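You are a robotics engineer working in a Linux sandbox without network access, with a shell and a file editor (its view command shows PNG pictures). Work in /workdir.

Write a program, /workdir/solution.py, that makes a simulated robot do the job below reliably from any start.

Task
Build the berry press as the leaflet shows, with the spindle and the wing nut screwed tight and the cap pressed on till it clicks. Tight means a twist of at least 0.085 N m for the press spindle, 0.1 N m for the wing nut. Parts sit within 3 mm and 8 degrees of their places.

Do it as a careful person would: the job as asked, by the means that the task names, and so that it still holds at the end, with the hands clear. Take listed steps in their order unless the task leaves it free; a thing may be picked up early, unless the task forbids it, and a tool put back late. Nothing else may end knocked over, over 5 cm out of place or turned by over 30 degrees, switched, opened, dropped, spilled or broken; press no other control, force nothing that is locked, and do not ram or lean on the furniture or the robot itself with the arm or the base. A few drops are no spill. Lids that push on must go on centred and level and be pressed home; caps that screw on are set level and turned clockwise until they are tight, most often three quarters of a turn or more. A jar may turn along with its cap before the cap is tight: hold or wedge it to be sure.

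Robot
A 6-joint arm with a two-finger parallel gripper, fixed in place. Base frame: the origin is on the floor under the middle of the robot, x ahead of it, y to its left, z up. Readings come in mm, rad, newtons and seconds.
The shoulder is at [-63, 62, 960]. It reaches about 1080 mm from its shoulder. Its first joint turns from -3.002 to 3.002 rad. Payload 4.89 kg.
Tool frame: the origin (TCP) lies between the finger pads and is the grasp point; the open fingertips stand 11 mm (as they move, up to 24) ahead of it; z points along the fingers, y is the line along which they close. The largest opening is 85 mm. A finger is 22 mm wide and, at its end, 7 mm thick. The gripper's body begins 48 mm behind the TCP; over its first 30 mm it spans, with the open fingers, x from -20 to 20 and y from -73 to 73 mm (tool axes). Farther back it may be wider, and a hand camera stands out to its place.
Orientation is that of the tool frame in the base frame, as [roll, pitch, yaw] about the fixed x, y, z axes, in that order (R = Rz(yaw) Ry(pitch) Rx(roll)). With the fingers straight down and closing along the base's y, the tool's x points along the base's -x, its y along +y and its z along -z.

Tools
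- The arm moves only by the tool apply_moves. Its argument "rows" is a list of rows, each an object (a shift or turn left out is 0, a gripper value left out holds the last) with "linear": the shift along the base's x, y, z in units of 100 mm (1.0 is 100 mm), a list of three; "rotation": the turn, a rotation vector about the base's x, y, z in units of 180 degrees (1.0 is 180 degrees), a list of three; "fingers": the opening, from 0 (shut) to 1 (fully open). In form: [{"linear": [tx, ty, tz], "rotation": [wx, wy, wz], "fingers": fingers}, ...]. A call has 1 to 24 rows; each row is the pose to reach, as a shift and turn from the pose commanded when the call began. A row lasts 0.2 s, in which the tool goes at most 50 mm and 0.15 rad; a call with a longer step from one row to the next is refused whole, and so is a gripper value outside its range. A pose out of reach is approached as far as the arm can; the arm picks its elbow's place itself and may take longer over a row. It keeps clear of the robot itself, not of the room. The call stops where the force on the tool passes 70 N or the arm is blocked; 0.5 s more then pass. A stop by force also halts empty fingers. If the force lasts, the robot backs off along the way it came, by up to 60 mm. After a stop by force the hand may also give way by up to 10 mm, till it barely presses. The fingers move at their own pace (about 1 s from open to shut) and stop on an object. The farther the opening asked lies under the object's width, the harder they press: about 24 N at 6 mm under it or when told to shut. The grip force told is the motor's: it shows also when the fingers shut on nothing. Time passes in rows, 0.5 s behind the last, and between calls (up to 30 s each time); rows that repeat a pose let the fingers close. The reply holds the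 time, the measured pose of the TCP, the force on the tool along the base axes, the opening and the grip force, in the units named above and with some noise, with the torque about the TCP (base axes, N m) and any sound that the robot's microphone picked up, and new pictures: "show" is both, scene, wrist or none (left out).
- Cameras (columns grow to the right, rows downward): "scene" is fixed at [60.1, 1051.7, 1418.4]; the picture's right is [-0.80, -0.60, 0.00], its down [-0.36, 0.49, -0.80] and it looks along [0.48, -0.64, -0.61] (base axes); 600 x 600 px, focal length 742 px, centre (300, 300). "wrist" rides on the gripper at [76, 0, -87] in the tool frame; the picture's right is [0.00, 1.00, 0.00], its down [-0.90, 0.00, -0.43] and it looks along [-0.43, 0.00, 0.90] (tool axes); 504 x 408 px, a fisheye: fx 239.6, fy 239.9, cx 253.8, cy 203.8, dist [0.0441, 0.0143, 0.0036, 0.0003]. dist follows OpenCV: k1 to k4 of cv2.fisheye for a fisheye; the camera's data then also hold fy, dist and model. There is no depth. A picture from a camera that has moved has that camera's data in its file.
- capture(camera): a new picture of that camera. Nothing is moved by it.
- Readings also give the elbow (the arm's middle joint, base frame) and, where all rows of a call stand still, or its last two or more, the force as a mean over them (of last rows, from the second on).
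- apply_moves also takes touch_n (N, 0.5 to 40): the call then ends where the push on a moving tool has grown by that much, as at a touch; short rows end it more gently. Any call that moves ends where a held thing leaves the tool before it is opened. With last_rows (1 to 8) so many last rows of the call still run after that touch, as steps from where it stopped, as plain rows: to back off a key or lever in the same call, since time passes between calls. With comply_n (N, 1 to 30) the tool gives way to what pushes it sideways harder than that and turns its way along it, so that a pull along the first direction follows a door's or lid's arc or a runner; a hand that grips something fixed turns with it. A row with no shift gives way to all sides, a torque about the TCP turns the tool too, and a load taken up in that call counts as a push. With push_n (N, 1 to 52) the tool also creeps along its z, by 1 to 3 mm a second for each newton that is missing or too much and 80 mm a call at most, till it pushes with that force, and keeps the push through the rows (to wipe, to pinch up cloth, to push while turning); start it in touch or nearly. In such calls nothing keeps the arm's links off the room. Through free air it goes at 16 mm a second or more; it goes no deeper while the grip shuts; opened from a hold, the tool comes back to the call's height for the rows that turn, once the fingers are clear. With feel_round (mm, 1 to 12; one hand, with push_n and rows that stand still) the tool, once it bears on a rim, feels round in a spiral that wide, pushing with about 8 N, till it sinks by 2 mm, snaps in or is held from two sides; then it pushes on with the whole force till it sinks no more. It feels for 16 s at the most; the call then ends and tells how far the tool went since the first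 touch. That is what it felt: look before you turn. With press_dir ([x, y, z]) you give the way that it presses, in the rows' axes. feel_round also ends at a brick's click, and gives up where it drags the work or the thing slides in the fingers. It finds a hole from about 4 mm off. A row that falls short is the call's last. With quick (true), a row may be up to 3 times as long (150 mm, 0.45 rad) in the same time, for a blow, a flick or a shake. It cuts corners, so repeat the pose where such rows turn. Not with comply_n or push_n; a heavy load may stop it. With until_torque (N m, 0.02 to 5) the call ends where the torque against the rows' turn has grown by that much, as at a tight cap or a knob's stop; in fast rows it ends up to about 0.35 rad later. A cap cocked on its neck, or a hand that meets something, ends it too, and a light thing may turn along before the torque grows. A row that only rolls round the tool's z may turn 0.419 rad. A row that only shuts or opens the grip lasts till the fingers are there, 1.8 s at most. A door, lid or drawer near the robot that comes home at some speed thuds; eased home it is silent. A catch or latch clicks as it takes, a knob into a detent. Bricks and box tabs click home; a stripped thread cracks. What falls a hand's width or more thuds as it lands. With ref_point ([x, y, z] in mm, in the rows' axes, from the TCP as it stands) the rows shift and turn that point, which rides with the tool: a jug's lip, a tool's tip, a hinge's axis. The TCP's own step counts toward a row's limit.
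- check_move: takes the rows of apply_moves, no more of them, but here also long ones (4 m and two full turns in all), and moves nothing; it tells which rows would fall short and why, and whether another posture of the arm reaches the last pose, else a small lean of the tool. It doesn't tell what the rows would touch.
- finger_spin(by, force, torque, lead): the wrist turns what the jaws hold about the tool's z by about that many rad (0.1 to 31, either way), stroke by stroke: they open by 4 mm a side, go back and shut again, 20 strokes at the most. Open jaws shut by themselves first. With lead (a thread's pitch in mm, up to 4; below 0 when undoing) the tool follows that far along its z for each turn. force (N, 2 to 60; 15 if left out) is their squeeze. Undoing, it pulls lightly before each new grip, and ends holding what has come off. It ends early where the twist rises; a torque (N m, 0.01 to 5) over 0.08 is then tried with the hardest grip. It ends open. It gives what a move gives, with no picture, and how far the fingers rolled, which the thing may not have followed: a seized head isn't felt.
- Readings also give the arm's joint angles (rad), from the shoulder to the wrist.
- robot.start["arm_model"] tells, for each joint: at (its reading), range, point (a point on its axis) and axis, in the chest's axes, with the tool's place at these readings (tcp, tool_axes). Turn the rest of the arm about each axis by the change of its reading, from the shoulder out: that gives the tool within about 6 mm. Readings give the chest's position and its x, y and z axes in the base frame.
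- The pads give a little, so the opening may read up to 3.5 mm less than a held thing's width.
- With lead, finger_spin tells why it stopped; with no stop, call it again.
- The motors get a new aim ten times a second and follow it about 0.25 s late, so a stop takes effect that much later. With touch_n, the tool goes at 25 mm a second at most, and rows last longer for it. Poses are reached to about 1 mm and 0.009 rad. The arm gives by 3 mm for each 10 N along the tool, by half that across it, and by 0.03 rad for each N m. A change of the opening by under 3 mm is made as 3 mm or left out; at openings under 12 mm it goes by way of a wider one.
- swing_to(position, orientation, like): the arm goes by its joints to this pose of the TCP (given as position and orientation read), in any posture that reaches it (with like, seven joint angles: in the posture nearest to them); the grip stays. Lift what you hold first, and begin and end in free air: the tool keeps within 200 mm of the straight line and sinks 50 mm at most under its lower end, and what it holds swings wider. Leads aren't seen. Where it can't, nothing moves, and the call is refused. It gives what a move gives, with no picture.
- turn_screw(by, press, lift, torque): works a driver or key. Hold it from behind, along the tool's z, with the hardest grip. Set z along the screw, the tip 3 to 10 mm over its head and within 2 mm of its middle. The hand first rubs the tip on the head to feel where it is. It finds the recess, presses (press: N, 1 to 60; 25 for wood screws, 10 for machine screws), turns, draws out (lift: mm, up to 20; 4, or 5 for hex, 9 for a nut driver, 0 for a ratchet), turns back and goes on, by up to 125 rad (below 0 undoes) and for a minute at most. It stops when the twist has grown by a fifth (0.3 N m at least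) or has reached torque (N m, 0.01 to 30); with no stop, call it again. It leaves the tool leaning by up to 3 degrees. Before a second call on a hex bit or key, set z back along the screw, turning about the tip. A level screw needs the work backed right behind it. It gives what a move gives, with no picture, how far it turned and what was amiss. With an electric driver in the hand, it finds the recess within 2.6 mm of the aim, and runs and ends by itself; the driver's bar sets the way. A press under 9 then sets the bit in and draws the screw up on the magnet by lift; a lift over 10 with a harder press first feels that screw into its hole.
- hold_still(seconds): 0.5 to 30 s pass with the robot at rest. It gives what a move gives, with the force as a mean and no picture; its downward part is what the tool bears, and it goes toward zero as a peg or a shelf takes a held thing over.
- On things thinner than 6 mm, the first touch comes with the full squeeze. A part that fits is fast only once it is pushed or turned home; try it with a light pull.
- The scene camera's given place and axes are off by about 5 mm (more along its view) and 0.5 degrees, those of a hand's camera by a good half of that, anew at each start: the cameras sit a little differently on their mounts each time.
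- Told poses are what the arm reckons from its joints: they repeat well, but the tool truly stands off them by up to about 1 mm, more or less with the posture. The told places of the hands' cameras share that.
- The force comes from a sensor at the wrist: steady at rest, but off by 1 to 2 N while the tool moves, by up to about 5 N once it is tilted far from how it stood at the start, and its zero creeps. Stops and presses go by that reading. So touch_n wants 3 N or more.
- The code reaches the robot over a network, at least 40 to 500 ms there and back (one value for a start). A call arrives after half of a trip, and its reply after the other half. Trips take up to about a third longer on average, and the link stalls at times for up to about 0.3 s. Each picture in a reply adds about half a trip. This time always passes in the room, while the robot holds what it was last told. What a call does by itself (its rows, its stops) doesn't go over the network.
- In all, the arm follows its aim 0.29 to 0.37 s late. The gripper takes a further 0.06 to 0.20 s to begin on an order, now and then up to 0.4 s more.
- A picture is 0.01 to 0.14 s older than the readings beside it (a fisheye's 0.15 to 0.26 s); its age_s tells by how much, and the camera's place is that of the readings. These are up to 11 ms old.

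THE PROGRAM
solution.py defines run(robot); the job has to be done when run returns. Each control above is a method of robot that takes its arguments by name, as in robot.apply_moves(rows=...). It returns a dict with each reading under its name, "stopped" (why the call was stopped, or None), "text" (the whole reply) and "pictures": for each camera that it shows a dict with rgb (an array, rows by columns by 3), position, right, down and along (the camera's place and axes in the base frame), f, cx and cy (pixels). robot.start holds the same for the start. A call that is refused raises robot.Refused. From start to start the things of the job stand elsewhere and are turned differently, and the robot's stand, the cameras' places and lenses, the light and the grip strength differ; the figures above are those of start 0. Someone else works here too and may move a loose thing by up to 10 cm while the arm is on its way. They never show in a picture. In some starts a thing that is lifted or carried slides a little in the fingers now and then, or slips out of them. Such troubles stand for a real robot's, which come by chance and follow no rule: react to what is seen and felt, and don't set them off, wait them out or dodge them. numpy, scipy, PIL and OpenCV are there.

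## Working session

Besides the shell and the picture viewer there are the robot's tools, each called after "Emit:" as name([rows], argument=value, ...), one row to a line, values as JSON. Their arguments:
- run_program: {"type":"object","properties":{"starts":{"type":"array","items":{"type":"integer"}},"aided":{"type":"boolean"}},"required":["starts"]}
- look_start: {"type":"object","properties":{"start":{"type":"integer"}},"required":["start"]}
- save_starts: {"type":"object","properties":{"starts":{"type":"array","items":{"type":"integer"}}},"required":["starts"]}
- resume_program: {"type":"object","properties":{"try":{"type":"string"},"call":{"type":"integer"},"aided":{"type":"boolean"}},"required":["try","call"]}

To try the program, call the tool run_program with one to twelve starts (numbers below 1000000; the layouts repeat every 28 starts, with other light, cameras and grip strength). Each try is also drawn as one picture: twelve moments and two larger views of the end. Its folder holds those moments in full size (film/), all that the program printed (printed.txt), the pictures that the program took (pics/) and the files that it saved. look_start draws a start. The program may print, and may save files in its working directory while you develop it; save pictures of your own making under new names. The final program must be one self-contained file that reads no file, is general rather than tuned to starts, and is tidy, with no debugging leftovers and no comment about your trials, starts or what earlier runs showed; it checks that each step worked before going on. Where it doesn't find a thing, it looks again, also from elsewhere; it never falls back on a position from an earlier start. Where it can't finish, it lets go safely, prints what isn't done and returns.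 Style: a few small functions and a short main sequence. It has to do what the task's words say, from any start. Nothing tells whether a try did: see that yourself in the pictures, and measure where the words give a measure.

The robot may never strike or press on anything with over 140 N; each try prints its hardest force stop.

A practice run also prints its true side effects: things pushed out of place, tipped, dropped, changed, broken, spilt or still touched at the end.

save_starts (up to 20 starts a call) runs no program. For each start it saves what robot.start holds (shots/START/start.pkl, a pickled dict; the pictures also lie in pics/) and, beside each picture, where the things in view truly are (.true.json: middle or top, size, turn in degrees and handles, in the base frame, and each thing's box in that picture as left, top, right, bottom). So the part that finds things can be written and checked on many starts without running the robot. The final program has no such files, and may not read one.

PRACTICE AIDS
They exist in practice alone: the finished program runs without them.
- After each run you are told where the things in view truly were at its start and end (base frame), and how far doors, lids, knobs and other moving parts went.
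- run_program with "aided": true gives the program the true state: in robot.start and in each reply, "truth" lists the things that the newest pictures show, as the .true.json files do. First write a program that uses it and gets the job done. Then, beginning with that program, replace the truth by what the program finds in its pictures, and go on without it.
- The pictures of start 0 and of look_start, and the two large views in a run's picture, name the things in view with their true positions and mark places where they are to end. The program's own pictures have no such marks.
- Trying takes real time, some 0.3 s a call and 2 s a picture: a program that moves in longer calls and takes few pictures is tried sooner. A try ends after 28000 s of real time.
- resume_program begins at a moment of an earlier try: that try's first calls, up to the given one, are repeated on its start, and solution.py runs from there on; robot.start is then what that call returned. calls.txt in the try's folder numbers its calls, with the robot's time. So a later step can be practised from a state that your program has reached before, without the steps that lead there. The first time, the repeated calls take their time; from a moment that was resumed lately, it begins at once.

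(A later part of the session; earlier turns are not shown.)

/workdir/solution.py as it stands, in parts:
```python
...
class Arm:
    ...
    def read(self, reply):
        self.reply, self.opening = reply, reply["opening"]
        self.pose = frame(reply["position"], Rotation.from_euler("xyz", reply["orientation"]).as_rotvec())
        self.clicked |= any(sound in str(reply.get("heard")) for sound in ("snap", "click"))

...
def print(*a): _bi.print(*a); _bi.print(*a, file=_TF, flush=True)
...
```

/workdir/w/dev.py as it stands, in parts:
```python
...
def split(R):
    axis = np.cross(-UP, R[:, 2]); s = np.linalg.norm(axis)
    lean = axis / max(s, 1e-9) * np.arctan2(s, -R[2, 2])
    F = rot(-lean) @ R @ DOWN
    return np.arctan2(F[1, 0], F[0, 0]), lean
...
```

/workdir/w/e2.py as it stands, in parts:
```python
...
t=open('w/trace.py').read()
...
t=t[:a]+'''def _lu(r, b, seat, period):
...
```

```bash
cd /workdir && cat src/4_arm.py src/5_bench.py
```

```text
# ---------------------------------------------------------------- the arm

DOWN = frame(turn=(0, PI, 0))
SHOULDER = np.array([60.0, 0.0, 960.0])     # on the first joint's axis


class Trouble(Exception):
    """A step did not work out, but may be tried again."""


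class Stuck(Exception):
    """The job can't go on."""


def tool(at, yaw, lean=(0, 0, 0)):
    return frame(at, lean) @ spin(yaw) @ DOWN


def bearing(point):
    """The way that the arm faces when its wrist is over this point."""
    x, y = point[:2] - SHOULDER[:2]
    return np.arctan2(y, x) - np.arcsin(min(133.3 / np.hypot(x, y), 1))


def wrist_of(pose):
    """The wrist's pose for a pose of the tool: x along its middle joint's axis, y along its first's."""
    centre = pose[:3, 3] - 242 * pose[:3, 2]
    level = frame(centre, bearing(centre) * UP)
    return level @ frame(turn=(0, np.arctan2(-level[:3, 0] @ pose[:3, 2], -pose[2, 2]), 0))


def strain(pose):
    """A cost under 4 for poses that the arm reaches with ease, rising steeply toward its limits."""
    wrist = wrist_of(pose)
    stretch = norm(apply(wrist, (-99.7, -133.3, 0)) - SHOULDER)
    roll = abs(np.arctan2(wrist[:3, 0] @ pose[:3, 1], -wrist[:3, 0] @ pose[:3, 0]))
    return max(stretch - 793, 175 - stretch, 0) ** 2 + 2e3 * max(roll - 2.6, 0) + roll


def between(start, goal, step=45, turn=0.135):
    """Evenly spaced poses up to the goal; the hand rolls the way that its last joint allows."""
    ends = []
    for pose in (start, goal):
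        facing = bearing(pose[:3, 3])
        ends.append(np.r_[pose[:3, 3], facing + wrap(yaw_of(pose @ DOWN) - facing), lean_of(-pose[:3, 2])])
    change = ends[1] - ends[0]
    count = int(np.ceil(max(norm(change[:3]) / step, norm(change[3:]) / turn, 1)))
    return [tool(q[:3], q[3], q[4:]) for q in np.linspace(*ends, count + 1)[1:]]


def viewpoint(point, offset):
    """A pose from which the point lies at this offset in the tool's axes, leaning outward if it is far."""
    poses = [tool(point, bearing(point)) @ frame(turn=(0, -lean, 0)) @ frame(-np.array(offset))
             for lean in np.arange(0, 0.8, 0.1)]
    return min(poses, key=lambda pose: strain(pose) + 50 * (1 + pose[2, 2]))


class Arm:
    """The robot, moved by poses in the base frame."""

    def __init__(self, robot):
        self.robot, self.mount, self.clicked = robot, np.eye(4), False
        self.read(robot.start)
        self.aim = self.pose

    def read(self, reply):
        self.reply, self.opening = reply, reply["opening"]
        self.pose = frame(reply["position"], Rotation.from_euler("xyz", reply["orientation"]).as_rotvec())
        self.clicked |= any(sound in str(reply.get("heard")) for sound in ("snap", "click"))

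    def call(self, control, **arguments):
        """Runs a control that moves the tool as it sees fit."""
        self.read(getattr(self.robot, control)(**arguments))
        self.aim = self.pose

    def follow(self, path, opening=None, **options):
        """Runs along the poses; tells whether it came to their end."""
        fingers = {} if opening is None else {"fingers": min(opening, 85) / 85}
        for first in range(0, len(path), 24):
            poses = path[first:first + 24]
            rows = [dict(linear=list((pose[:3, 3] - self.aim[:3, 3]) / 100),
                         rotation=list(turn_of(pose @ inv(self.aim)) / PI), **fingers) for pose in poses]
            self.call("apply_moves", rows=rows, **options)
            miss = inv(poses[-1]) @ self.pose
            shift, turn = norm(miss[:3, 3]), norm(turn_of(miss))
            if self.reply["stopped"]:
                return False
            if shift < 1.5 and turn < 0.02:
                self.aim = poses[-1] @ frame(miss[:3, 3] / 2, turn_of(miss) / 2)
            elif first + 24 < len(path) and (shift > 30 or turn > 0.1):
                return False
        return True

    def move(self, goal, opening=None, step=45, turn=0.135, **options):
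        return self.follow(between(self.aim, goal, step, turn) + [goal], opening, **options)

    def feel_to(self, goal):
        """Moves gently till the goal or a touch; tells how far above the goal it is then."""
        self.move(goal, step=3.5, touch_n=4)
        return self.pose[2, 3] - goal[2, 3]

    def press(self, force, **options):
        self.call("apply_moves", rows=[{}] * 8, push_n=force, **options)

    def set_fingers(self, opening):
        self.follow([self.aim], opening)

    def view(self):
        picture = self.robot.capture(camera="wrist")["pictures"]["wrist"]
        return View(picture, Thing(gripper(round(self.opening)), self.pose), self.mount)


# ---------------------------------------------------------------- the bench

WORK_AREA = (200, -100), (790, 1000)
SURVEYS = ([(400, y) for y in range(850, 0, -160)] + [(560, y) for y in range(110, 800, 160)],
           [(600, y) for y in range(830, 0, -160)] + [(360, y) for y in range(110, 950, 160)])
SLACK = 14      # how much wider than a part the fingers open
SLIDE = 28      # how far a part may slide down in the fingers


@dataclass(eq=False)
class Load(Thing):
    """The part in the hand, with its pose in the tool's frame."""
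    width: float = 0.0
    taken_at: np.ndarray = None     # the tool's pose when it was taken


def on_board(pose):
    return frame((*pose[:2, 3], BOARD_TOP), yaw_of(pose) * UP)


class Bench:
    """What is known of the things on the bench, and the ways to move and look among them."""

    def __init__(self, robot):
        self.arm = Arm(robot)
        self.board = self.leaflet = self.load = None
        self.pan = None     # with all that has been built into it
        self.loose = []
        self.holders = []   # the parts with holders, as they stood at first
        self.tried = []     # the tool's poses for the grips so far

    def things(self, but=None):
        return [thing for thing in [self.pan] + self.loose if thing not in (None, but)]

    def build_in(self, part, seat):
        self.loose.remove(part)
        self.pan.kind = Kind(PAN.name, self.pan.kind.solids + [solid.placed(seat) for solid in part.kind.solids], PAN.period)

    def carried(self, pose):
        return [Thing(self.load.kind, pose @ self.load.pose)] if self.load else []

    def unload(self, pose):
        """Counts the part in the hand as loose again, to be looked for where this pose of the tool puts it."""
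        self.loose += self.carried(pose)
        self.load = None

    def gaps(self, pose, opening, enough, but=None):
        """The room between the hand, with its load, and each thing."""
        hand = [Thing(gripper(round(opening)), pose), Thing(CAMERA, pose), Thing(WRIST, wrist_of(pose))] + self.carried(pose)
        around = filter(None, [TABLE, self.board, self.leaflet] + self.things(but))
        return np.array([min(gap(part, thing, enough) for part in hand) for thing in around])

    def free_place(self, part):
        """A place on the board, near the part, with room round it."""
        places = apply(self.board.pose, [(x, y, 10) for x in range(-100, 51, 25) for y in range(-325, 326, 25)])
        taken = np.vstack([thing.points for thing in self.things(but=part) + self.holders])
        return min(places, key=lambda place: norm(place - part.at) - 9 * min(norm(taken - place, axis=1).min(), 90))

    def standing_places(self, part):
        """Poses at which a part can be stood: the nearest empty holders if it needs one, else a free place."""
        empty = [holder.pose for holder in self.holders if holder.kind is part.kind
                 and not any(overlap(holder, thing) for thing in self.things(but=part))]
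        return sorted(empty, key=lambda pose: norm(pose[:3, 3] - SHOULDER))[:3] or [frame(self.free_place(part))]

    def is_sunk(self, thing):
        """Whether a fit has put a thing into the table or the board."""
        foot = (*thing.middle[:2], thing.bottom + 3)
        return any(top.kind.solids[0].distance(apply(inv(top.pose), [foot])) < -2 for top in (TABLE, self.board))

    def headroom(self, pose, opening, room):
        """How far the hand has to go up from this pose to have that much room."""
        return next((lift for lift in range(0, 200, 10) if self.gaps(raised(pose, lift), opening, room).min() >= room), 200)

    def rise(self):
        arm = self.arm
        arm.move(raised(arm.aim, self.headroom(arm.aim, arm.opening, 15)), step=20)

    def travel(self, goal, opening=None, near_enough=8):
        """Goes to the goal over whatever stands in the way. A load is carried low and gently."""
        arm = self.arm
        path = [arm.aim] + between(arm.aim, goal, 40, 0.4)
        if self.load:
            path[1:-1] = [raised(pose, min(arm.aim[2, 3], goal[2, 3]) - pose[2, 3]) for pose in path[1:-1]]
        heights = np.array([pose[2, 3] for pose in path])
        for k, pose in enumerate(path[1:-1], 1):
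            if lift := self.headroom(pose, max(opening or 0, arm.opening), SLIDE + 4 if self.load else 18):
                heights[k - 1:k + 2] = heights[k - 1:k + 2].clip(pose[2, 3] + lift)
        heights = np.minimum(np.maximum.accumulate(heights), np.maximum.accumulate(heights[::-1])[::-1])
        path = [raised(pose, height - pose[2, 3]) for pose, height in zip(path, heights)]
        corners = [arm.aim, path[0]] + path + [path[-1], goal]
        rows = [pose for start, end in zip(corners, corners[1:]) for pose in between(start, end, 20 if self.load else 45)]
        arrived = arm.follow(rows, opening)
        self.check_load()
        if not arrived or norm(arm.pose[:3, 3] - goal[:3, 3]) > near_enough:
            raise Trouble(f"the arm stopped on its way ({arm.reply['stopped']})")

    def check_load(self):
        if self.load and self.arm.opening < self.load.width - 5:
            self.unload(self.load.taken_at)
            raise Trouble(f"the {self.loose[-1].kind.name} slipped out of the fingers")

    def back_off(self):
        """After a mishap: lets go of what isn't being carried, and gets clear."""
        if not self.load:
            self.arm.set_fingers(self.arm.opening + SLACK)
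        self.rise()

    def view_from(self, pose):
        self.travel(raised(pose, self.headroom(pose, 85, 25)), None if self.load else 85, 80)
        return self.arm.view()

    def close_views(self, thing):
        points = thing.points
        middle, height = (points.min(0) + points.max(0)) / 2, np.ptp(points[:, 2])
        poses = [viewpoint(middle, (20, side, 65 + height / 2)) for side in (-45, 45)]
        return [self.view_from(pose) for pose in sorted(poses, key=lambda pose: norm(pose[:3, 3] - self.arm.aim[:3, 3]))]

    def survey(self, places):
        return [self.view_from(viewpoint(np.array([x, y, BOARD_TOP]), (35, 0, 215))) for x, y in places]

    def find_pan(self, sweep):
        """Looks at the pan from all round, which also tells how the camera sits on its mount."""
        guess = sweep.candidates(PAN, resting_poses(PAN), 1, [self.leaflet])[0]
        stations = (40, 155, 2.4, 0), (20, 165, 0.8, 0), (-15, 155, 0, 0.5), (60, 155, -0.8, 0), (0, 155, -2.4, 0)
        poses = [frame(guess.at, (bearing(guess.at) + yaw) * UP) @ frame((ahead, 0, height), (0, -lean, 0)) @ DOWN
                 for ahead, height, yaw, lean in stations]
        pan = calibrate([self.view_from(pose) for pose in poses], guess)
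        return pan if pan.score > SURE else None

    def find_board(self, sweep):
        poses = [frame((0, 0, TABLE_TOP), turn * UP) for turn in np.radians(np.arange(-5, 5.1, 0.5))]
        self.board = best(fit(sweep.views, guess, (3, 3, 0, 0, 0, 1), (), 2) for guess in sweep.candidates(BOARD, poses, 6))
        self.leaflet = Thing(LEAFLET, self.board.pose @ frame((273, 0, 0)))

    def search(self, sweep, wanted, but=None):
        """The likeliest places for so many parts of each wanted kind, clear of the board and the other things."""
        others = [self.leaflet] + [thing for thing in self.things(but) if thing.score > SEEN]
        ways = [(kind, tilt) for kind in wanted for tilt in kind.rests if tilt < PI and (but or not (tilt and kind.holder))]
        guesses = [Thing(kind, guess.pose) for kind, tilt in ways for guess in sweep.candidates(
            kind if tilt else in_holder(kind), resting_poses(kind, tilt), 3 * wanted[kind] + 4, others)]
        fits = [fit_resting(nearest_views(sweep.views, guess), guess, others) for guess in guesses]
        found, missing = [], dict(wanted)
        for thing in sorted(fits, key=lambda thing: -thing.score):
            if missing[thing.kind] and not self.is_sunk(thing) and not any(overlap(thing, other) for other in others + found):
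                found.append(thing)
                missing[thing.kind] -= 1
        return found

    def take_stock(self):
        """Finds the board, the pan and the parts; looks a second time, from elsewhere, if any is in doubt."""
        views = []
        for places in SURVEYS:
            views += self.survey(places)
            if not self.pan:
                sweep = Sweep(views, *WORK_AREA)
                self.find_board(sweep)
                self.pan = self.find_pan(sweep)
            sweep, self.loose = Sweep(views, *WORK_AREA), []
            self.find_board(sweep)
            for wanted in KIT:
                self.loose += self.search(sweep, wanted)
            self.holders = [Thing(part.kind, part.pose) for part in self.loose if part.kind.holder]
            if self.pan and sum(part.score > SURE for part in self.loose) == sum(sum(wanted.values()) for wanted in KIT):
                return
        if not self.pan:
            raise Stuck("the pan was not found")

    def measure(self, thing, guess):
        """Measures a thing from close by, if two pictures in a row show it near the guess."""
        views = self.close_views(guess)
        others = self.things(but=thing) + self.carried(self.arm.pose)
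        found = fit_pan(views, guess, others) if thing is self.pan else fit_resting(views, guess, others, close=True)
        if found.score < SURE or self.is_sunk(found) or min(rated([view], found, others).score for view in views) < 0.45 * found.score:
            return False
        thing.pose, thing.score = found.pose, found.score
        return True

    def locate(self, thing):
        """Measures where a thing is now; if it isn't there, looks round the place and then everywhere."""
        if thing.score > 0 and self.measure(thing, thing):
            return
        middle = thing.at[:2]
        nearby = middle + [(-60, -70), (40, 0), (-60, 70), (0, 90)], (middle - 150, middle + 150)
        for places, area in (nearby, *((places, WORK_AREA) for places in SURVEYS)):
            for guess in self.search(Sweep(self.survey(places), *area), {thing.kind: 3}, thing):
                if thing is self.pan:
                    guess.pose = shifted(thing.pose, (guess.at - thing.at) * (1, 1, 0))
                if guess.score > SEEN and self.measure(thing, guess):
                    return
        thing.score = 0
        raise Trouble(f"the {thing.kind.name} was not found")

    def has_stayed(self, thing, view):
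        """Whether a new picture shows the thing where it was measured."""
        others = self.things(but=thing) + self.carried(self.arm.pose)
        found = fit([view], thing, (3, 3, 0, 0, 0, 4 * thing.has_heading), others, 6)
        sight = thing.middle - view.camera[:3, 3]
        return found.score > SEEN and norm(np.cross(found.points - thing.points, sight), axis=1).max() < 3 * norm(sight)
```

```bash
cd /workdir && cat src/6_build.py
```

```text
# ---------------------------------------------------------------- picking and placing

SPINDLE_TWIST, NUT_TWIST = 0.12, 0.18       # N m, with a margin over what the task asks


@dataclass
class Grip:
    """The tool's poses that take a part and set it down, and the width between the fingers."""
    here: np.ndarray
    there: np.ndarray
    width: float
    cost: float


def crowding(bench, part, pose, width):
    """A cost for how near the open hand comes to other things than the part."""
    gaps = bench.gaps(pose, width + SLACK, 10, part)
    return 0.5 * ((10 - gaps) ** 2).sum() + 500 * (0.8 - gaps).clip(0).sum()


def is_awkward(bench, part, grip):
    poses = grip.here, raised(grip.there, 10)
    return grip.cost + strain(grip.here) + sum(crowding(bench, part, pose, grip.width) for pose in poses) > AWKWARD


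def easiest_way(seat, period, in_hand):
    """Of the turns at which a part fits its seat, the one that the arm reaches best."""
    ways = [seat @ spin(turn) for turn in np.arange(0, 2 * PI, period or PI / 6)]
    return min(ways, key=lambda way: strain(raised(way @ inv(in_hand), 60)))


def grips_for_seats(part, seats, leans=None):
    """Ways to take an upright part to any of the seats. A tall one that leans is best taken so that it can't swing."""
    for hold, seat in product(part.kind.holds, seats):
        for yaw, lean in product(hold.yaws, hold.leans if leans is None else leans):
            tips = frame(hold.tips + 11 * abs(np.sin(lean)) * UP, yaw * UP) @ frame(turn=(0, lean, 0))
            grip = tips @ frame(fingertips(hold.width) * UP) @ DOWN
            there = easiest_way(seat, part.kind.period, inv(grip)) @ grip
            swing = abs((part.pose @ spin(yaw))[2, 0]) if part.kind.holder else 0
            yield Grip(part.pose @ grip, there, hold.width, hold.cost + 60 * abs(lean) + 400 * swing)


def grip_that_turns(part, tips, lean, place, turn, width, cost):
    """A grip with the fingertips at a pose, leaning along its x, that sets the part down turned back by so much."""
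    tips = raised(tips, max(part.bottom + 1.5 + 11 * abs(np.sin(lean)) - tips[2, 3], 0))
    here = tips @ frame(turn=(0, lean, 0)) @ frame(fingertips(width) * UP) @ DOWN
    turned = frame(turn=(0, -turn, 0)) @ inv(tips)
    after = Thing(part.kind, turned @ part.pose)
    there = place @ shifted(turned, (*-after.middle[:2], -after.bottom)) @ here
    return [Grip(here @ spin(roll), there @ spin(roll), width, cost + 20 * (lean * np.cos(roll) > 0.6)) for roll in (0, PI)]


def level_hold(part):
    """The hold on a fallen part at which the fingers close level."""
    return min(part.kind.holds, key=lambda hold: round(abs((part.pose @ spin(hold.yaws[0]))[2, 1])))


def grips_for_turning(part, places):
    """Ways to turn a fallen part toward upright, leaning one way to take it and the other to set it down.
    The wing nut can't turn far enough for that: it is set on a wing, past its balance."""
    kind, hold = part.kind, level_hold(part)
    turn = min(part.slant - kind.rests[kind.rests.index(part.tilt) - 1], 2.0)
    for yaw, lean in product([0] if part.lies else hold.yaws, (0.7, 0.87)):
        tips = frame(apply(part.pose, kind.waist * UP), (part.heading + yaw) * UP)
        for place in (place @ spin(way) for place in places for way in (hold.yaws if kind.holder else ANY_YAW)):
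            yield from grip_that_turns(part, tips, lean, place, turn, hold.width, norm(turn_of(inv(place) @ tips)))


def grips_for_laying(bench, part):
    """Ways to lay a fallen part on a free place, pointing so that the hand can come at it to turn it."""
    def effort(place):
        hand = place @ frame(20 * UP, (0, 0.8, 0)) @ frame(30 * UP) @ DOWN @ spin(PI)
        return strain(hand) + crowding(bench, part, hand, width)

    free, width = bench.free_place(part), level_hold(part).width
    place = min((frame(free, yaw * UP) for yaw in ANY_YAW), key=effort)
    for across, lean in product((0, PI / 2) if part.lies else (0,), np.arange(-0.6, 0.7, 0.3)):
        tips = frame(part.middle - 5 * UP, (part.heading + across) * UP)
        yield from grip_that_turns(part, tips, lean, place @ spin(across), 0,
                                   part.kind.height if across else width, 60 * abs(lean))


def choose_grip(bench, part, grips):
    """The grip with most room and ease at both ends of its way, preferring one that has not been tried."""
    lift, least, choice = np.ptp(part.points[:, 2]) + 20, np.inf, None
    costs = [(grip.cost + sum(map(strain, (grip.here, raised(grip.here, lift), raised(grip.there, 60)))), grip) for grip in grips]
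    for cost, grip in sorted(costs, key=lambda pair: pair[0]):
        if cost < least:
            cost += sum(crowding(bench, part, pose, grip.width) for pose in (grip.here, grip.there))
            cost += 40 * sum(apart(gripper(0), grip.here, tried) < 15 for tried in bench.tried)
            least, choice = (cost, grip) if cost < least else (least, choice)
    return choice


def pick(bench, part, grip):
    arm, name, width = bench.arm, part.kind.name, grip.width
    bench.tried.append(grip.here)
    above = grip.here @ frame((apply(inv(grip.here), part.points)[:, 2].min() - fingertips(width) - 12) * UP)
    bench.travel(above, width + SLACK)
    if not bench.has_stayed(part, arm.view()):
        raise Trouble(f"the {name} has moved")
    short = arm.feel_to(grip.here)
    if arm.reply["stopped"]:
        arm.move(raised(arm.pose, 1.5))
    if short < 3:
        arm.set_fingers(0)
    if short >= 3 or abs(arm.opening - width) > 3:
        part.score = 0
        raise Trouble(f"the fingers missed the {name}")
    in_hand = frame((inv(arm.pose) @ grip.here)[:3, 3] * (1, 0, 1)) @ inv(grip.here) @ part.pose
    if not part.has_heading:
        in_hand = in_hand @ spin(np.arctan2(-in_hand[1, 0], in_hand[1, 1]))
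    bench.loose.remove(part)
    bench.load = Load(part.kind, in_hand, width=width, taken_at=arm.pose)
    arm.move(raised(grip.here, 20), step=10)
    bench.check_load()


def lower(bench, goal, near_enough=5, at_worst=0):
    """Lowers the held part to the goal; where it catches, pushes gently and then feels round for the way in."""
    arm, goal = bench.arm, goal.copy()
    for feel in ({}, {"feel_round": 4}, {}, {"feel_round": 6}):
        short = arm.feel_to(raised(goal, -3)) - 3
        bench.check_load()
        if short > 2.5:
            arm.press(10, press_dir=[0, 0, -1], **feel)
            goal[:2, 3], short = arm.pose[:2, 3], arm.pose[2, 3] - goal[2, 3]
        if short < near_enough:
            break
    bench.check_load()
    if short >= max(near_enough, at_worst):
        raise Trouble(f"the {bench.load.kind.name} did not go in")


def release(bench, width):
    bench.unload(bench.arm.pose)
    bench.arm.set_fingers(width + SLACK)
    bench.rise()


def set_down(bench, pose):
    bench.travel(raised(pose, SLIDE + 12))
    lower(bench, pose, at_worst=SLIDE)
    release(bench, bench.load.width)


def fetch(bench, kind, seat):
    """Takes a part: of those that stand, the farthest. One that has fallen over or is awkward to take
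    is first stood on a better place."""
    for _ in range(8):
        parts = [part for part in bench.loose if part.kind is kind]
        if not parts:
            raise Stuck(f"no {kind.name} was found")
        part = max(parts, key=lambda part: (part.score > 0, not part.tilt, norm(part.at - SHOULDER)))
        bench.locate(part)
        if not part.tilt:
            grip = choose_grip(bench, part, grips_for_seats(part, [bench.pan.pose @ seat]))
            if not is_awkward(bench, part, grip):
                return pick(bench, part, grip)
            grip = choose_grip(bench, part, grips_for_seats(part, bench.standing_places(part), np.arange(-0.6, 0.7, 0.15)))
        elif any(other.score > 0 and not other.tilt for other in parts):
            continue
        else:
            grip = choose_grip(bench, part, grips_for_turning(part, bench.standing_places(part)))
            if is_awkward(bench, part, grip):
                grip = choose_grip(bench, part, grips_for_laying(bench, part))
        pick(bench, part, grip)
        set_down(bench, grip.there)
    raise Stuck(f"the {kind.name} could not be stood up")


def line_up(bench, seat, period):
    """Brings the held part over its seat, sure that the pan is still there; gives the tool's pose that sets it in."""
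    for _ in range(4):
        way = easiest_way(bench.pan.pose @ seat, period, bench.load.pose)
        goal, lift = way @ inv(bench.load.pose), bench.pan.points[:, 2].max() + 14 - way[2, 3]
        bench.travel(raised(goal, lift))
        if bench.has_stayed(bench.pan, bench.arm.view()):
            bench.arm.move(raised(goal, lift - 4))
            return goal
        bench.locate(bench.pan)
    raise Trouble("the pan keeps moving")


def sits_at(bench, part, seat):
    """Looks whether a part that was let go sits at its seat."""
    expected = Thing(part.kind, bench.pan.pose @ seat)
    views, others = bench.close_views(expected), bench.things(but=part)
    if part.kind is NUT:    # its wings may point any way
        expected = best(rated(views, Thing(NUT, expected.pose @ spin(turn)), others) for turn in np.arange(0, PI, 0.05))
    found = fit(views, expected, (1, 1, 5, 2, 2, 8 * part.has_heading), others, 6)
    part.pose, miss = found.pose if found.score > SEEN else on_board(found.pose), inv(expected.pose) @ found.pose
    return found.score > SEEN and norm(miss[:3, 3]) < 3 and norm(turn_of(miss)) < 0.13


# ---------------------------------------------------------------- the steps of the leaflet

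def set_on(bench, seat, near_enough=8):
    lower(bench, line_up(bench, seat, bench.load.kind.period), near_enough)
    release(bench, bench.load.width)


def slide_on(bench, seat):
    """For the plate, whose last few millimetres the palm can't follow past the spindle."""
    set_on(bench, raised(seat, 10))


def start_thread(bench, seat, near_enough=5):
    """Sets the held part on its thread and gives it half a turn, till a light pull shows that it has caught."""
    arm, pan, load = bench.arm, bench.pan, bench.load
    for aside in (0, 0), (1.5, 0), (-1.5, 0), (0, 1.5), (0, -1.5), (3.5, 0), (-3.5, 0), (0, 3.5), (0, -3.5):
        wound_up = bearing(pan.at) + PI / 2 - yaw_of(pan.pose) + yaw_of(DOWN @ load.pose)
        lower(bench, line_up(bench, seat @ frame((*aside, 0), wound_up * UP), 2 * PI), near_enough)
        arm.follow(between(arm.aim, arm.aim @ load.pose @ spin(PI) @ inv(load.pose)), push_n=5)
        came_off = arm.move(raised(arm.pose, 10), step=1.2, touch_n=max(arm.reply["wrist_force"][2], 0) + 6)
        bench.check_load()
        if not came_off:
            return bench.unload(arm.pose)
    raise Trouble(f"the {load.kind.name} did not catch its thread")


def screw_spindle(bench, seat):
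    arm, width = bench.arm, bench.load.width
    start_thread(bench, raised(seat, 6.5), SLIDE)
    for _ in range(6):
        arm.call("finger_spin", by=15, force=15, torque=SPINDLE_TWIST, lead=1.0)
        if "torque" in str(arm.reply["stopped"]):
            return release(bench, width)
        if arm.opening < width - 5:
            break
    raise Stuck("the spindle did not come tight")


def turn_till_tight(arm, goal):
    """Rolls the hand on to the goal; tells whether the nut came tight on the way."""
    at_rest = arm.reply["torque"][2]
    if arm.move(goal, turn=0.39, until_torque=NUT_TWIST):
        return False
    for _ in range(12):     # a fast turn springs back after its stop, so the rest goes in small steps
        arm.follow([arm.aim @ spin(0.1)] * 2)
        if arm.reply["torque"][2] - at_rest > NUT_TWIST:
            return True
    return False


def screw_nut(bench, seat):
    """Half a turn at a time, lifting the open fingers over the wings to go back."""
    arm, load, pan = bench.arm, bench.load, bench.pan
    start_thread(bench, raised(seat, 9.4))
    half_turn = pan.pose @ spin(PI) @ inv(pan.pose)
    home = tool(apply(pan.pose @ seat, [0, 0, 2 + fingertips(load.width)]), bearing(pan.at) + PI / 2)
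    for stroke in range(1, 20):
        grip = raised(home, max(9.4 - 0.75 * stroke, 0.75))
        arm.set_fingers(load.width + SLACK)
        arm.move(raised(half_turn @ grip, 30))
        arm.move(raised(grip, 30), turn=0.39)
        arm.move(grip)
        arm.set_fingers(0)
        if turn_till_tight(arm, raised(half_turn @ grip, -0.75)):
            return release(bench, load.width)
    raise Stuck("the wing nut did not come tight")


def press_cap(bench, seat):
    """Sets the cap on the spindle's tip, then presses it with the shut fingertips till it clicks."""
    arm = bench.arm
    arm.clicked = False
    set_on(bench, raised(seat, 2), 5)
    top = tool(apply(bench.pan.pose @ seat, [0, 0, 18.5 + fingertips(0)]), bearing(bench.pan.at))
    arm.move(raised(top, 20))
    arm.set_fingers(0)
    arm.feel_to(raised(top, -2))
    for force in (15, 30, 42, 52):
        if force <= 30 or not arm.clicked:
            arm.press(force)
    arm.move(raised(arm.pose, 60))
    if not arm.clicked:
        raise Stuck("the cap did not click")


def leaflet_steps():
    """Each part, its seat in the pan's frame and how it is fitted. Every other stave goes in first, to leave room."""
    sockets = [spin(k * PI / 5) @ frame((48.35, 0, 24)) for k in (0, 2, 4, 6, 8, 1, 3, 5, 7, 9)]
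    stack = [(HOOP, 78, 0, set_on), (SPINDLE, 23, 0, screw_spindle), (PLATE, 34, 0, slide_on),
             (BLOCK, 100, 0, set_on), (BLOCK, 114, PI / 2, set_on), (WASHER, 128, 0, set_on),
             (NUT, 136, 0, screw_nut), (CAP, 153, 0, press_cap)]
    return ([(STAVE, seat, set_on) for seat in sockets]
            + [(kind, frame(height * UP, yaw * UP), action) for kind, height, yaw, action in stack])


def install(bench, kind, seat, action):
    """Fetches a part and fits it; after a mishap, tries again with a new grip."""
    for _ in range(8):
        try:
            if bench.load:
                set_down(bench, bench.load.taken_at)
                bench.locate(bench.pan)
            fetch(bench, kind, seat)
            action(bench, seat)
            if sits_at(bench, bench.loose[-1], seat):
                return bench.build_in(bench.loose[-1], seat)
            raise (Trouble if action in (set_on, slide_on) else Stuck)(f"the {kind.name} is not at its seat")
        except Trouble as trouble:
            print(f"Trying again: {trouble}.")
            bench.back_off()
    raise Stuck(f"the {kind.name} could not be fitted")


def let_go(bench):
    """Sets down what the hand still holds: where it was taken, or else right under the hand."""
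    try:
        bench.back_off()
        if bench.load:
            set_down(bench, bench.load.taken_at)
    except (Trouble, bench.arm.robot.Refused):
        if bench.load:
            bench.arm.feel_to(raised(bench.arm.pose, -200))
            release(bench, bench.load.width)


def run(robot):
    bench, steps = Bench(robot), leaflet_steps()
    try:
        bench.take_stock()
        while steps:
            install(bench, *steps[0])
            steps.pop(0)
        print("The press is built.")
    except (Trouble, Stuck, robot.Refused) as reason:
        print(f"Stopped: {reason}. Not done: {', '.join(kind.name for kind, _, _ in steps)}.")
        let_go(bench)
```

```bash
cd /workdir && cat w/inv.py; cat mk.sh; ls runs; cat w/trace.py
```

```text
exec(open('/workdir/w/lab.py').read())
def survey_of(s):
    if '_' in s:
        L=Log(s); V=[L.view(c) for c in L.ids[:11]]; b=L.bench(L.ids[17]); return V,b.pan.pose
    V,L,mount=load(f'runs/016_start{s}'); mount[:],pan=pickle.load(open(f'w/cal{s}.pkl','rb')); return [V[f's{k}'] for k in range(11)],pan
for s in sys.argv[1:]:
    V,pan=survey_of(s); sw=Sweep(V,*WORK_AREA); b=Bench.__new__(Bench); b.find_board(sw)
    b.pan=Thing(PAN,pan); b.loose=[]; t0=time.time()
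    for g in KIT: b.loose+=b.search(sw,g)
    st=[t.score for t in b.loose if t.kind is STAVE]
    print(s,round(time.time()-t0),f'st {len(st)} {min(st):.2f} oth {min(t.score for t in b.loose if t.kind is not STAVE):.2f} |',' '.join(f'{x.kind.name[:3]} {x.at[0]:.0f},{x.at[1]:.0f},{x.at[2]:.0f}/{np.degrees(np.arccos(x.pose[2,2].clip(-1,1))):.0f}:{x.score:.2f}' for x in b.loose[-3:]),flush=True)
#!/bin/bash
cd /workdir; cat src/[0-9]*.py > solution.py; [ "$1" = final ] || cat w/trace.py $1 >> solution.py; python3 -m pyflakes solution.py 2>/dev/null; python3 -c "import ast;ast.parse(open('/workdir/solution.py').read())"; wc -l solution.py
003_start0
004_start18
005_start18
006_start18
007_start18
008_start18
009_start18
010_start18
011_start18
012_start18
013_start18
014_start18
015_start18
016_start1
016_start11
016_start2
016_start3
016_start4
016_start8
017_start0
017_start22
017_start3
018_start0
018_start22
018_start3
019_start10
019_start20
019_start21
019_start22
019_start23
019_start26
020_start10
020_start11
020_start19
020_start20
020_start22
020_start4
021_start15
021_start21
021_start22
021_start26
021_start3
021_start8
022_start2
022_start22
022_start23
023_start29
023_start33
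023_start34
023_start35
023_start37
023_start40
023_start41
023_start42
023_start44
023_start45
023_start52
023_start53
024_start0
024_start12
024_start14
024_start24
024_start27
024_start9
025_start57
025_start64
025_start65
025_start66
025_start68
025_start70
025_start74
025_start76
025_start78
025_start80
025_start82
025_start83
026_start12
026_start14
026_start24
026_start27
026_start66
026_start9


# ======== DEV TRACE ========
import pickle as _pk, time as _tm, traceback as _tb, builtins as _bi
_LOG, _S = [], dict(built=[], fit=None, n=0, t=0.0, calls=0)
np.set_printoptions(precision=1, suppress=True, linewidth=200)
_TF = open('trace.txt', 'w')
def _p(*a): _bi.print(f"[{_S['t']:6.1f} c{_S['calls']}]", *a, file=_TF, flush=True)
def print(*a): _bi.print(*a); _bi.print(*a, file=_TF, flush=True)
def _d(t): return f"{t.kind.name} {t.at.round(1)} yaw {np.degrees(yaw_of(t.pose)):.1f} tilt {np.degrees(norm(lean_of(t.pose[:3,2]))):.1f} s {t.score:.2f}"
def _m(a, b):
    m = inv(a) @ b
    return f"d{m[:3,3].round(1)} r{np.degrees(turn_of(m)).round(1)}"
def _wrap(owner, name, after):
    get, put = (owner.get, owner.__setitem__) if isinstance(owner, dict) else (lambda n: getattr(owner, n), lambda n, v: setattr(owner, n, v))
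    f = get(name)
    def g(*a, **k):
        r = f(*a, **k); after(r, *a, **k); return r
    put(name, g)
_G = globals()
_wrap(_G, 'fit', lambda r, views, thing, *a, **k: _S.update(fit=(thing.pose.copy(), r)))
def _lastfit(): return f"{_m(_S['fit'][0], _S['fit'][1].pose)} s {_S['fit'][1].score:.2f}"
def _call(r, arm, control, **k):
    y = arm.reply; _S['t'] = y['time']; _S['calls'] += 1
    _LOG.append(('call', _S['calls'], control, {a: b for a, b in k.items() if a != 'rows'}, {a: b for a, b in y.items() if a not in ('pictures', 'truth')}))
    if 'rows' in k and k.get('touch_n', 0) > 5 or y['stopped'] and 'touch_n' not in k or y.get('heard') or control != 'apply_moves' or 'push_n' in k:
        _p('   call', control, {a: b for a, b in k.items() if a != 'rows'}, 'stopped:', y['stopped'], 'heard:', y.get('heard'), y['position'], 'F', y['wrist_force'], 'T', y['torque'], 'o', y['opening'],
           [l for l in y['text'].split('\n') if l.split(':')[0] not in y and l.strip() and l.strip()[0] not in '[]'])
_wrap(Arm, 'call', _call)
def _view(v, arm):
    _S['calls'] += 1; _S['n'] += 1; _S['vpose'] = arm.pose; b = _S.get('bench')
    state = dict(mount=arm.mount.copy(), board=b.board and b.board.pose, pan=b.pan and b.pan.pose, loose=[(t.kind.name, t.pose) for t in b.loose],
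                 built=list(_S['built']), truth=_S.get('truth'), load=b.load and (b.load.kind.name, b.load.pose, b.load.width, b.load.taken_at))
    _LOG.append(('view', _S['calls'], dict(v.lens, rgb=cv2.imencode('.png', v.lens['rgb'])[1]), arm.pose, arm.opening, state))
_wrap(Arm, 'view', _view)
_wrap(Bench, '__init__', lambda r, b, robot: _S.update(bench=b))
def _stock(r, b):
    _p('stock', _d(b.board), '|', _d(b.pan), 'mount', b.arm.mount[:3, 3], turn_of(b.arm.mount) * 100)
    _p('   staves', ' '.join(f'{t.score:.2f}' for t in b.loose if t.kind is STAVE))
    for t in b.loose:
        if t.kind is not STAVE: _p('  ', _d(t))
_wrap(Bench, 'take_stock', _stock)
for _n in ('fit_pan', 'fit_resting'): _wrap(_G, _n, lambda r, *a, **k: _S.update(found=r))
_measure = Bench.measure
def _meas(b, thing, guess):
    old = guess.pose; sc = []; r0 = _G['rated']
    def rr(views, *a):
        t = r0(views, *a)
        if len(views) == 1: sc.append(round(float(t.score), 2))
        return t
    _G['rated'] = rr
    try: ok = _measure(b, thing, guess)
    finally: _G['rated'] = r0
    _p('measure', ok, _d(_S['found']), _m(old, _S['found'].pose), sc); return ok
Bench.measure = _meas
_wrap(Bench, 'has_stayed', lambda r, b, t, v: _p('  stayed', t.kind.name, r, _lastfit()))
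def _lu(r, b, seat, period):
    t = b.carried(_S['vpose'])[0]; mid = apply(t.pose, [0, 0, t.kind.points[:, 2].max() / 2])
    for x in _S.get('truth') or []:
        if t.kind.name in x['name'] and norm(mid - x['centre']) < 20: _p('  load', t.kind.name, f"d{(x['centre'] - mid).round(1)} tilt {x['tilt']}")
_wrap(_G, 'line_up', _lu)
_wrap(Bench, 'build_in', lambda r, b, part, seat: _S['built'].append((part.kind.name, seat)))
class _Proxy:
    def __init__(s, robot): s._r = robot
    def __getattr__(s, n): return getattr(s._r, n)
    def capture(s, **k):
        r = s._r.capture(**k); _S['truth'] = r.get('truth'); return r
_wrap(_G, 'sits_at', lambda r, b, part, seat: _p('  SITS', part.kind.name, r, _lastfit()))
_wrap(_G, 'choose_grip', lambda r, b, part, seat: _p('  grip w', r.width, *['yaw %.0f lean %.0f gap %.1f |' % (np.degrees(yaw_of(g @ DOWN)), np.degrees(norm(lean_of(-g[:3, 2]))), b.gaps(g, r.width + SLACK, 10, part).min()) for g in (r.here, r.there)], 'cost %.0f %.0f %.0f' % (r.cost, strain(r.here), crowding(b, part, r.here, r.width))))
_wrap(Arm, 'feel_to', lambda r, arm, goal: _p('  feel', round(r, 1), 'touch' if arm.reply['stopped'] else '', (arm.pose - goal)[:2, 3], 'F', arm.reply['wrist_force'], 'o', arm.opening))
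_run = run
def run(robot):
    t0 = _tm.process_time()
    try: _run(_Proxy(robot))
    except Exception: _tb.print_exc(file=__import__('sys').stdout)
    _p('cpu', round(_tm.process_time() - t0), 'views', _S['n'])
    _pk.dump(_LOG, open('log.pkl', 'wb'))
```

```bash
cd /workdir && (timeout 560 python3 w/inv.py 025_start57 025_start65 023_start37 025_start76 025_start78 025_start82 > w/inv_a.txt 2>&1 &) ; timeout 560 python3 w/inv.py 025_start80 025_start70 025_start66 025_start68 025_start74 025_start83 > w/inv_b.txt 2>&1; sleep 5; cat w/inv_a.txt w/inv_b.txt; awk 'length>130{print FILENAME": "FNR": "length}' src/*.py
```

```text
025_start57 23 st 10 0.05 oth 0.42 | cap 343,353,750/0:0.57 was 350,298,750/0:0.57 win 461,178,741/9:0.49
025_start65 24 st 10 0.04 oth 0.41 | was 373,181,740/0:0.63 cap 332,337,750/0:0.63 win 467,175,743/8:0.50
023_start37 23 st 10 0.03 oth 0.42 | cap 332,338,750/0:0.60 was 372,181,740/0:0.60 win 467,176,743/7:0.51
025_start76 24 st 10 0.24 oth 0.39 | was 400,265,750/0:0.54 cap 369,130,740/0:0.46 win 455,112,756/180:0.39
025_start78 23 st 10 0.24 oth 0.41 | was 425,96,740/0:0.57 win 307,139,745/12:0.51 cap 365,83,750/90:0.50
025_start82 23 st 10 0.27 oth 0.39 | was 399,265,750/0:0.54 win 353,133,741/8:0.49 cap 433,106,759/180:0.47
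025_start80 22 st 10 0.28 oth 0.42 | cap 363,96,740/0:0.69 was 369,236,750/0:0.61 win 482,122,740/0:0.44
025_start70 23 st 10 0.27 oth 0.39 | cap 299,321,750/0:0.67 was 498,138,740/0:0.63 win 333,174,756/180:0.47
025_start66 22 st 10 0.26 oth 0.41 | cap 409,4,759/180:0.58 was 623,58,750/0:0.47 win 387,154,766/180:0.41
025_start68 23 st 10 0.25 oth 0.41 | cap 512,82,740/0:0.57 win 480,184,750/0:0.44 was 705,81,740/0:0.43
025_start74 23 st 10 0.25 oth 0.36 | was 499,265,750/0:0.69 cap 423,171,750/0:0.66 win 484,123,740/0:0.36
025_start83 23 st 10 0.24 oth 0.40 | cap 529,105,750/0:0.68 was 550,215,750/0:0.61 win 451,132,750/0:0.49
src/5_bench.py: 175: 135
```

```bash
cd /workdir && for s in 025_start57 025_start65 023_start37 025_start76 025_start70 025_start66; do echo == $s; grep -A9 ' stock' runs/$s/trace.txt | cut -c1-170 | grep -E 'stock|staves|nut|cap|washer'; done; cat w/lab.py
```

```text
== 025_start57
[ 118.8 c58] stock board [475.  567.3 740. ] yaw -0.1 tilt 0.0 s 0.34 | pan [395.4 596.6 749.5] yaw -72.0 tilt 0.0 s 0.54 mount [ 1.8 -1.2  0.2] [0.6 0.  0.2]
[ 118.8 c58]    staves 0.36 0.36 0.35 0.32 0.31 0.30 0.29 0.28 0.27 0.25
[ 118.8 c58]    washer [350.6 298.  749.9] yaw 1.0 tilt 0.0 s 0.57
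[ 118.8 c58]    cap [343.3 353.3 750. ] yaw 0.0 tilt 0.0 s 0.52
[ 118.8 c58]    wing nut [461. 176. 740.] yaw 151.8 tilt 0.0 s 0.41
== 025_start65
[ 139.6 c58] stock board [475.5 567.6 740. ] yaw -0.0 tilt 0.0 s 0.37 | pan [383.1 589.2 749.8] yaw 101.6 tilt 0.0 s 0.50 mount [-0.8  2.1 -0.4] [ 0.2  0.2 -0.3]
[ 139.6 c58]    staves 0.36 0.33 0.33 0.31 0.29 0.28 0.26 0.25 0.23 0.23
[ 139.6 c58]    washer [372.5 180.5 740.1] yaw -89.6 tilt 0.0 s 0.67
[ 139.6 c58]    cap [332.5 336.9 750. ] yaw 0.0 tilt 0.0 s 0.59
[ 139.6 c58]    wing nut [466.1 174.  740.1] yaw 63.3 tilt 0.0 s 0.40
== 023_start37
[ 130.9 c58] stock board [474.8 568.8 740. ] yaw -0.0 tilt 0.0 s 0.37 | pan [382.8 589.5 749.6] yaw 101.8 tilt 0.0 s 0.50 mount [ 0.5  0.5 -2.7] [ 0.2 -0.4  0.2]
[ 130.9 c58]    staves 0.34 0.34 0.34 0.33 0.32 0.32 0.28 0.27 0.26 0.23
[ 130.9 c58]    wing nut [330.1 336.4 745.5] yaw 84.5 tilt 6.5 s 0.33
[ 130.9 c58]    washer [372.4 181.2 740. ] yaw 0.0 tilt 0.0 s 0.64
[ 130.9 c58]    cap [311.8 370.5 742.2] yaw -2.0 tilt 89.1 s 0.36
== 025_start76
[  56.6 c33] stock board [425.  519.2 740. ] yaw -0.0 tilt 0.0 s 0.37 | pan [315.8 535.  749.7] yaw 53.0 tilt 0.0 s 0.48 mount [-1.   0.7 -4.2] [-0.  -0.   0.1]
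[  56.6 c33]    staves 0.36 0.35 0.34 0.33 0.32 0.30 0.29 0.28 0.26 0.24
[  56.6 c33]    washer [399.6 265.1 750. ] yaw 1.5 tilt 0.0 s 0.54
[  56.6 c33]    cap [368.6 129.8 740. ] yaw 0.2 tilt 0.0 s 0.46
[  56.6 c33]    wing nut [455.4 111.7 756. ] yaw -0.0 tilt 0.0 s 0.39
== 025_start70
[  55.4 c32] stock board [425.5 568.7 740. ] yaw -0.1 tilt 0.0 s 0.43 | pan [432.3 585.2 749.9] yaw 42.6 tilt 0.0 s 0.56 mount [-1.7 -0.6 -3.3] [-0.5  0.2 -0.1]
[  55.4 c32]    staves 0.36 0.36 0.35 0.34 0.33 0.32 0.32 0.30 0.29 0.27
[  55.4 c32]    cap [299.2 320.7 749.9] yaw -0.0 tilt 0.0 s 0.67
[  55.4 c32]    washer [497.7 138.4 739.9] yaw 90.3 tilt 0.0 s 0.63
[  55.4 c32]    wing nut [333.3 174.5 755.9] yaw -0.0 tilt 0.0 s 0.47
== 025_start66
[  66.9 c32] stock board [524.7 419.6 740. ] yaw -0.1 tilt 0.0 s 0.37 | pan [565.  419.8 749.6] yaw -90.3 tilt 0.0 s 0.57 mount [ 3.  -0.8 -3.5] [ 0.2  0.5 -0.3]
[  66.9 c32]    staves 0.36 0.35 0.34 0.32 0.32 0.30 0.29 0.29 0.28 0.26
[  66.9 c32]    cap [408.7   3.7 758.7] yaw 0.0 tilt 0.0 s 0.58
[  66.9 c32]    washer [622.5  57.6 749.8] yaw -85.6 tilt 0.0 s 0.47
[  66.9 c32]    wing nut [387.  154.1 765.9] yaw -0.0 tilt 0.0 s 0.41
import glob, pickle, time, sys
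exec(''.join(open(f).read() for f in sorted(glob.glob('/workdir/src/[0-9]*.py'))))
np.set_printoptions(precision=2, suppress=True, linewidth=170)
KINDS={k.name:k for k in [k for g in KIT for k in g]+[PAN]}
def toolpose(d):
    T = np.eye(4); T[:3,:3] = Rotation.from_euler('xyz', d['orientation']).as_matrix(); T[:3,3] = d['position']; return T
def load(path):
    L = pickle.load(open(path + '/log.pkl', 'rb')); mount = np.eye(4)
    V = {n: View(d['pictures']['wrist'], Thing(gripper(round(d['opening'])), toolpose(d)), mount) for n, d in L if 'wrist' in d['pictures']}
    return V, dict(L), mount
class Log:
        L = pickle.load(open('/workdir/runs/' + path + '/log.pkl', 'rb'))
        s.raw = {e[1]: e for e in L if e[0] == 'view'}; s.calls = {e[1]: e for e in L if e[0] == 'call'}; s.ids = list(s.raw)
        s.old = int(path[:3]) <= 23; s.mount = s.raw[s.ids[-1]][5]['mount'].copy()
    def view(s, c):
        _, _, lens, pose, o, _ = s.raw[c]
        return View(dict(lens, rgb=cv2.imdecode(lens['rgb'], 1)), Thing(gripper(round(o)), pose), s.mount)
    def bench(s, c):
        _, _, _, pose, o, st = s.raw[c]; b = Bench.__new__(Bench)
        b.arm = type('A', (), dict(pose=pose, aim=pose, opening=o))()
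        b.board = None if st['board'] is None else Thing(BOARD, st['board']); b.leaflet = b.board and Thing(LEAFLET, b.board.pose @ frame((273, 0, 0)))
        b.pan = None if st['pan'] is None else Thing(PAN, st['pan'])
        fix = lambda n, p: p @ spin(PI / 2) if s.old and n == 'stave' else p
        b.loose = [Thing(KINDS[n], fix(n, p)) for n, p in st['loose']]
        for n, p in st['built']: p = fix(n, p); b.loose.append(Thing(KINDS[n], p)); b.build_in(b.loose[-1], p)
        b.truth = st.get('truth'); b.tried = []; b.holders = []
        l = st['load']; b.load = l and Load(KINDS[l[0]], l[1], width=l[2], taken_at=l[3])
        return b
def overlay(v, things, half=60, k=4, others=(), centre=None, label='', dots=True):
    uvs = [v.project(apply(t.pose, v.visible(t, others)[:, :3])) for t in things]
    uv = np.vstack(uvs) if uvs else np.zeros((0,2)); c = (uv.mean(0) if centre is None and len(uv) else np.array(centre if centre is not None else (252,204))).round()
    A = np.array([[k, 0, (half - c[0]) * k], [0, k, (half - c[1]) * k]], float)
    im = cv2.warpAffine(v.lens['rgb'][:, :, ::-1], A, (int(2 * half * k),) * 2, flags=cv2.INTER_CUBIC)
    for p in uv[:len(uv)*dots] @ A[:, :2].T + A[:, 2]: cv2.circle(im, tuple(np.round(p * 16).astype(int)), 16, (0, 255, 0), -1, cv2.LINE_AA, 4)
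    cv2.putText(im, label, (5, 20), 0, 0.6, (0, 255, 255), 2)
    return im
def sheet(ims, cols, path='/workdir/w/a.png'):
    ims = list(ims)
    while len(ims) % cols: ims.append(ims[0] * 0)
    cv2.imwrite(path, np.vstack([np.hstack(ims[i:i + cols]) for i in range(0, len(ims), cols)]))
def desc(t): return f"{t.kind.name:8s} {t.at.round(1)} yaw {np.degrees(yaw_of(t.pose)):6.1f} tilt {np.degrees(norm(lean_of(t.pose[:3,2]))):4.1f} s {t.score:.2f}"
def dm(a, b):
    m = inv(a) @ b
    return f"d{m[:3,3].round(1)} r{np.degrees(turn_of(m)).round(1)}"
```

```bash
cd /workdir && ./mk.sh final && python3 - <<'E'
import ast,re
src=open('solution.py').read(); t=ast.parse(src)
names=[n.name for n in ast.walk(t) if isinstance(n,(ast.FunctionDef,ast.ClassDef))]
for n in t.body:
    if isinstance(n,ast.Assign):
        for x in ast.walk(n.targets[0]):
            if isinstance(x,ast.Name): names.append(x.id)
print([n for n in names if len(re.findall(r'\b'+n+r'\b',src))<2])
print(sorted([(n.end_lineno-n.lineno+1,n.name) for n in ast.walk(t) if isinstance(n,ast.FunctionDef)])[::-1][:14], len([n for n in ast.walk(t) if isinstance(n,ast.FunctionDef)]))
print([(i+1,len(l)) for i,l in enumerate(src.split('\n')) if len(l)>120])
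E
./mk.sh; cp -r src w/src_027
```

```text
1247 solution.py
['run']
[(34, 'fit_resting'), (27, 'fit'), (23, 'fetch'), (22, 'pick'), (18, 'travel'), (18, 'take_stock'), (17, 'visible'), (17, 'follow'), (16, 'slice'), (16, 'screw_nut'), (16, 'install'), (15, 'press_cap'), (14, 'snap'), (14, 'lower')] 145
[(220, 123), (226, 122), (230, 128), (238, 121), (388, 124), (491, 124), (538, 128), (753, 125), (765, 125), (788, 124), (807, 122), (832, 121), (848, 124), (854, 124), (860, 126), (879, 121), (889, 135), (966, 124), (1002, 130), (1076, 123)]
1324 solution.py
```

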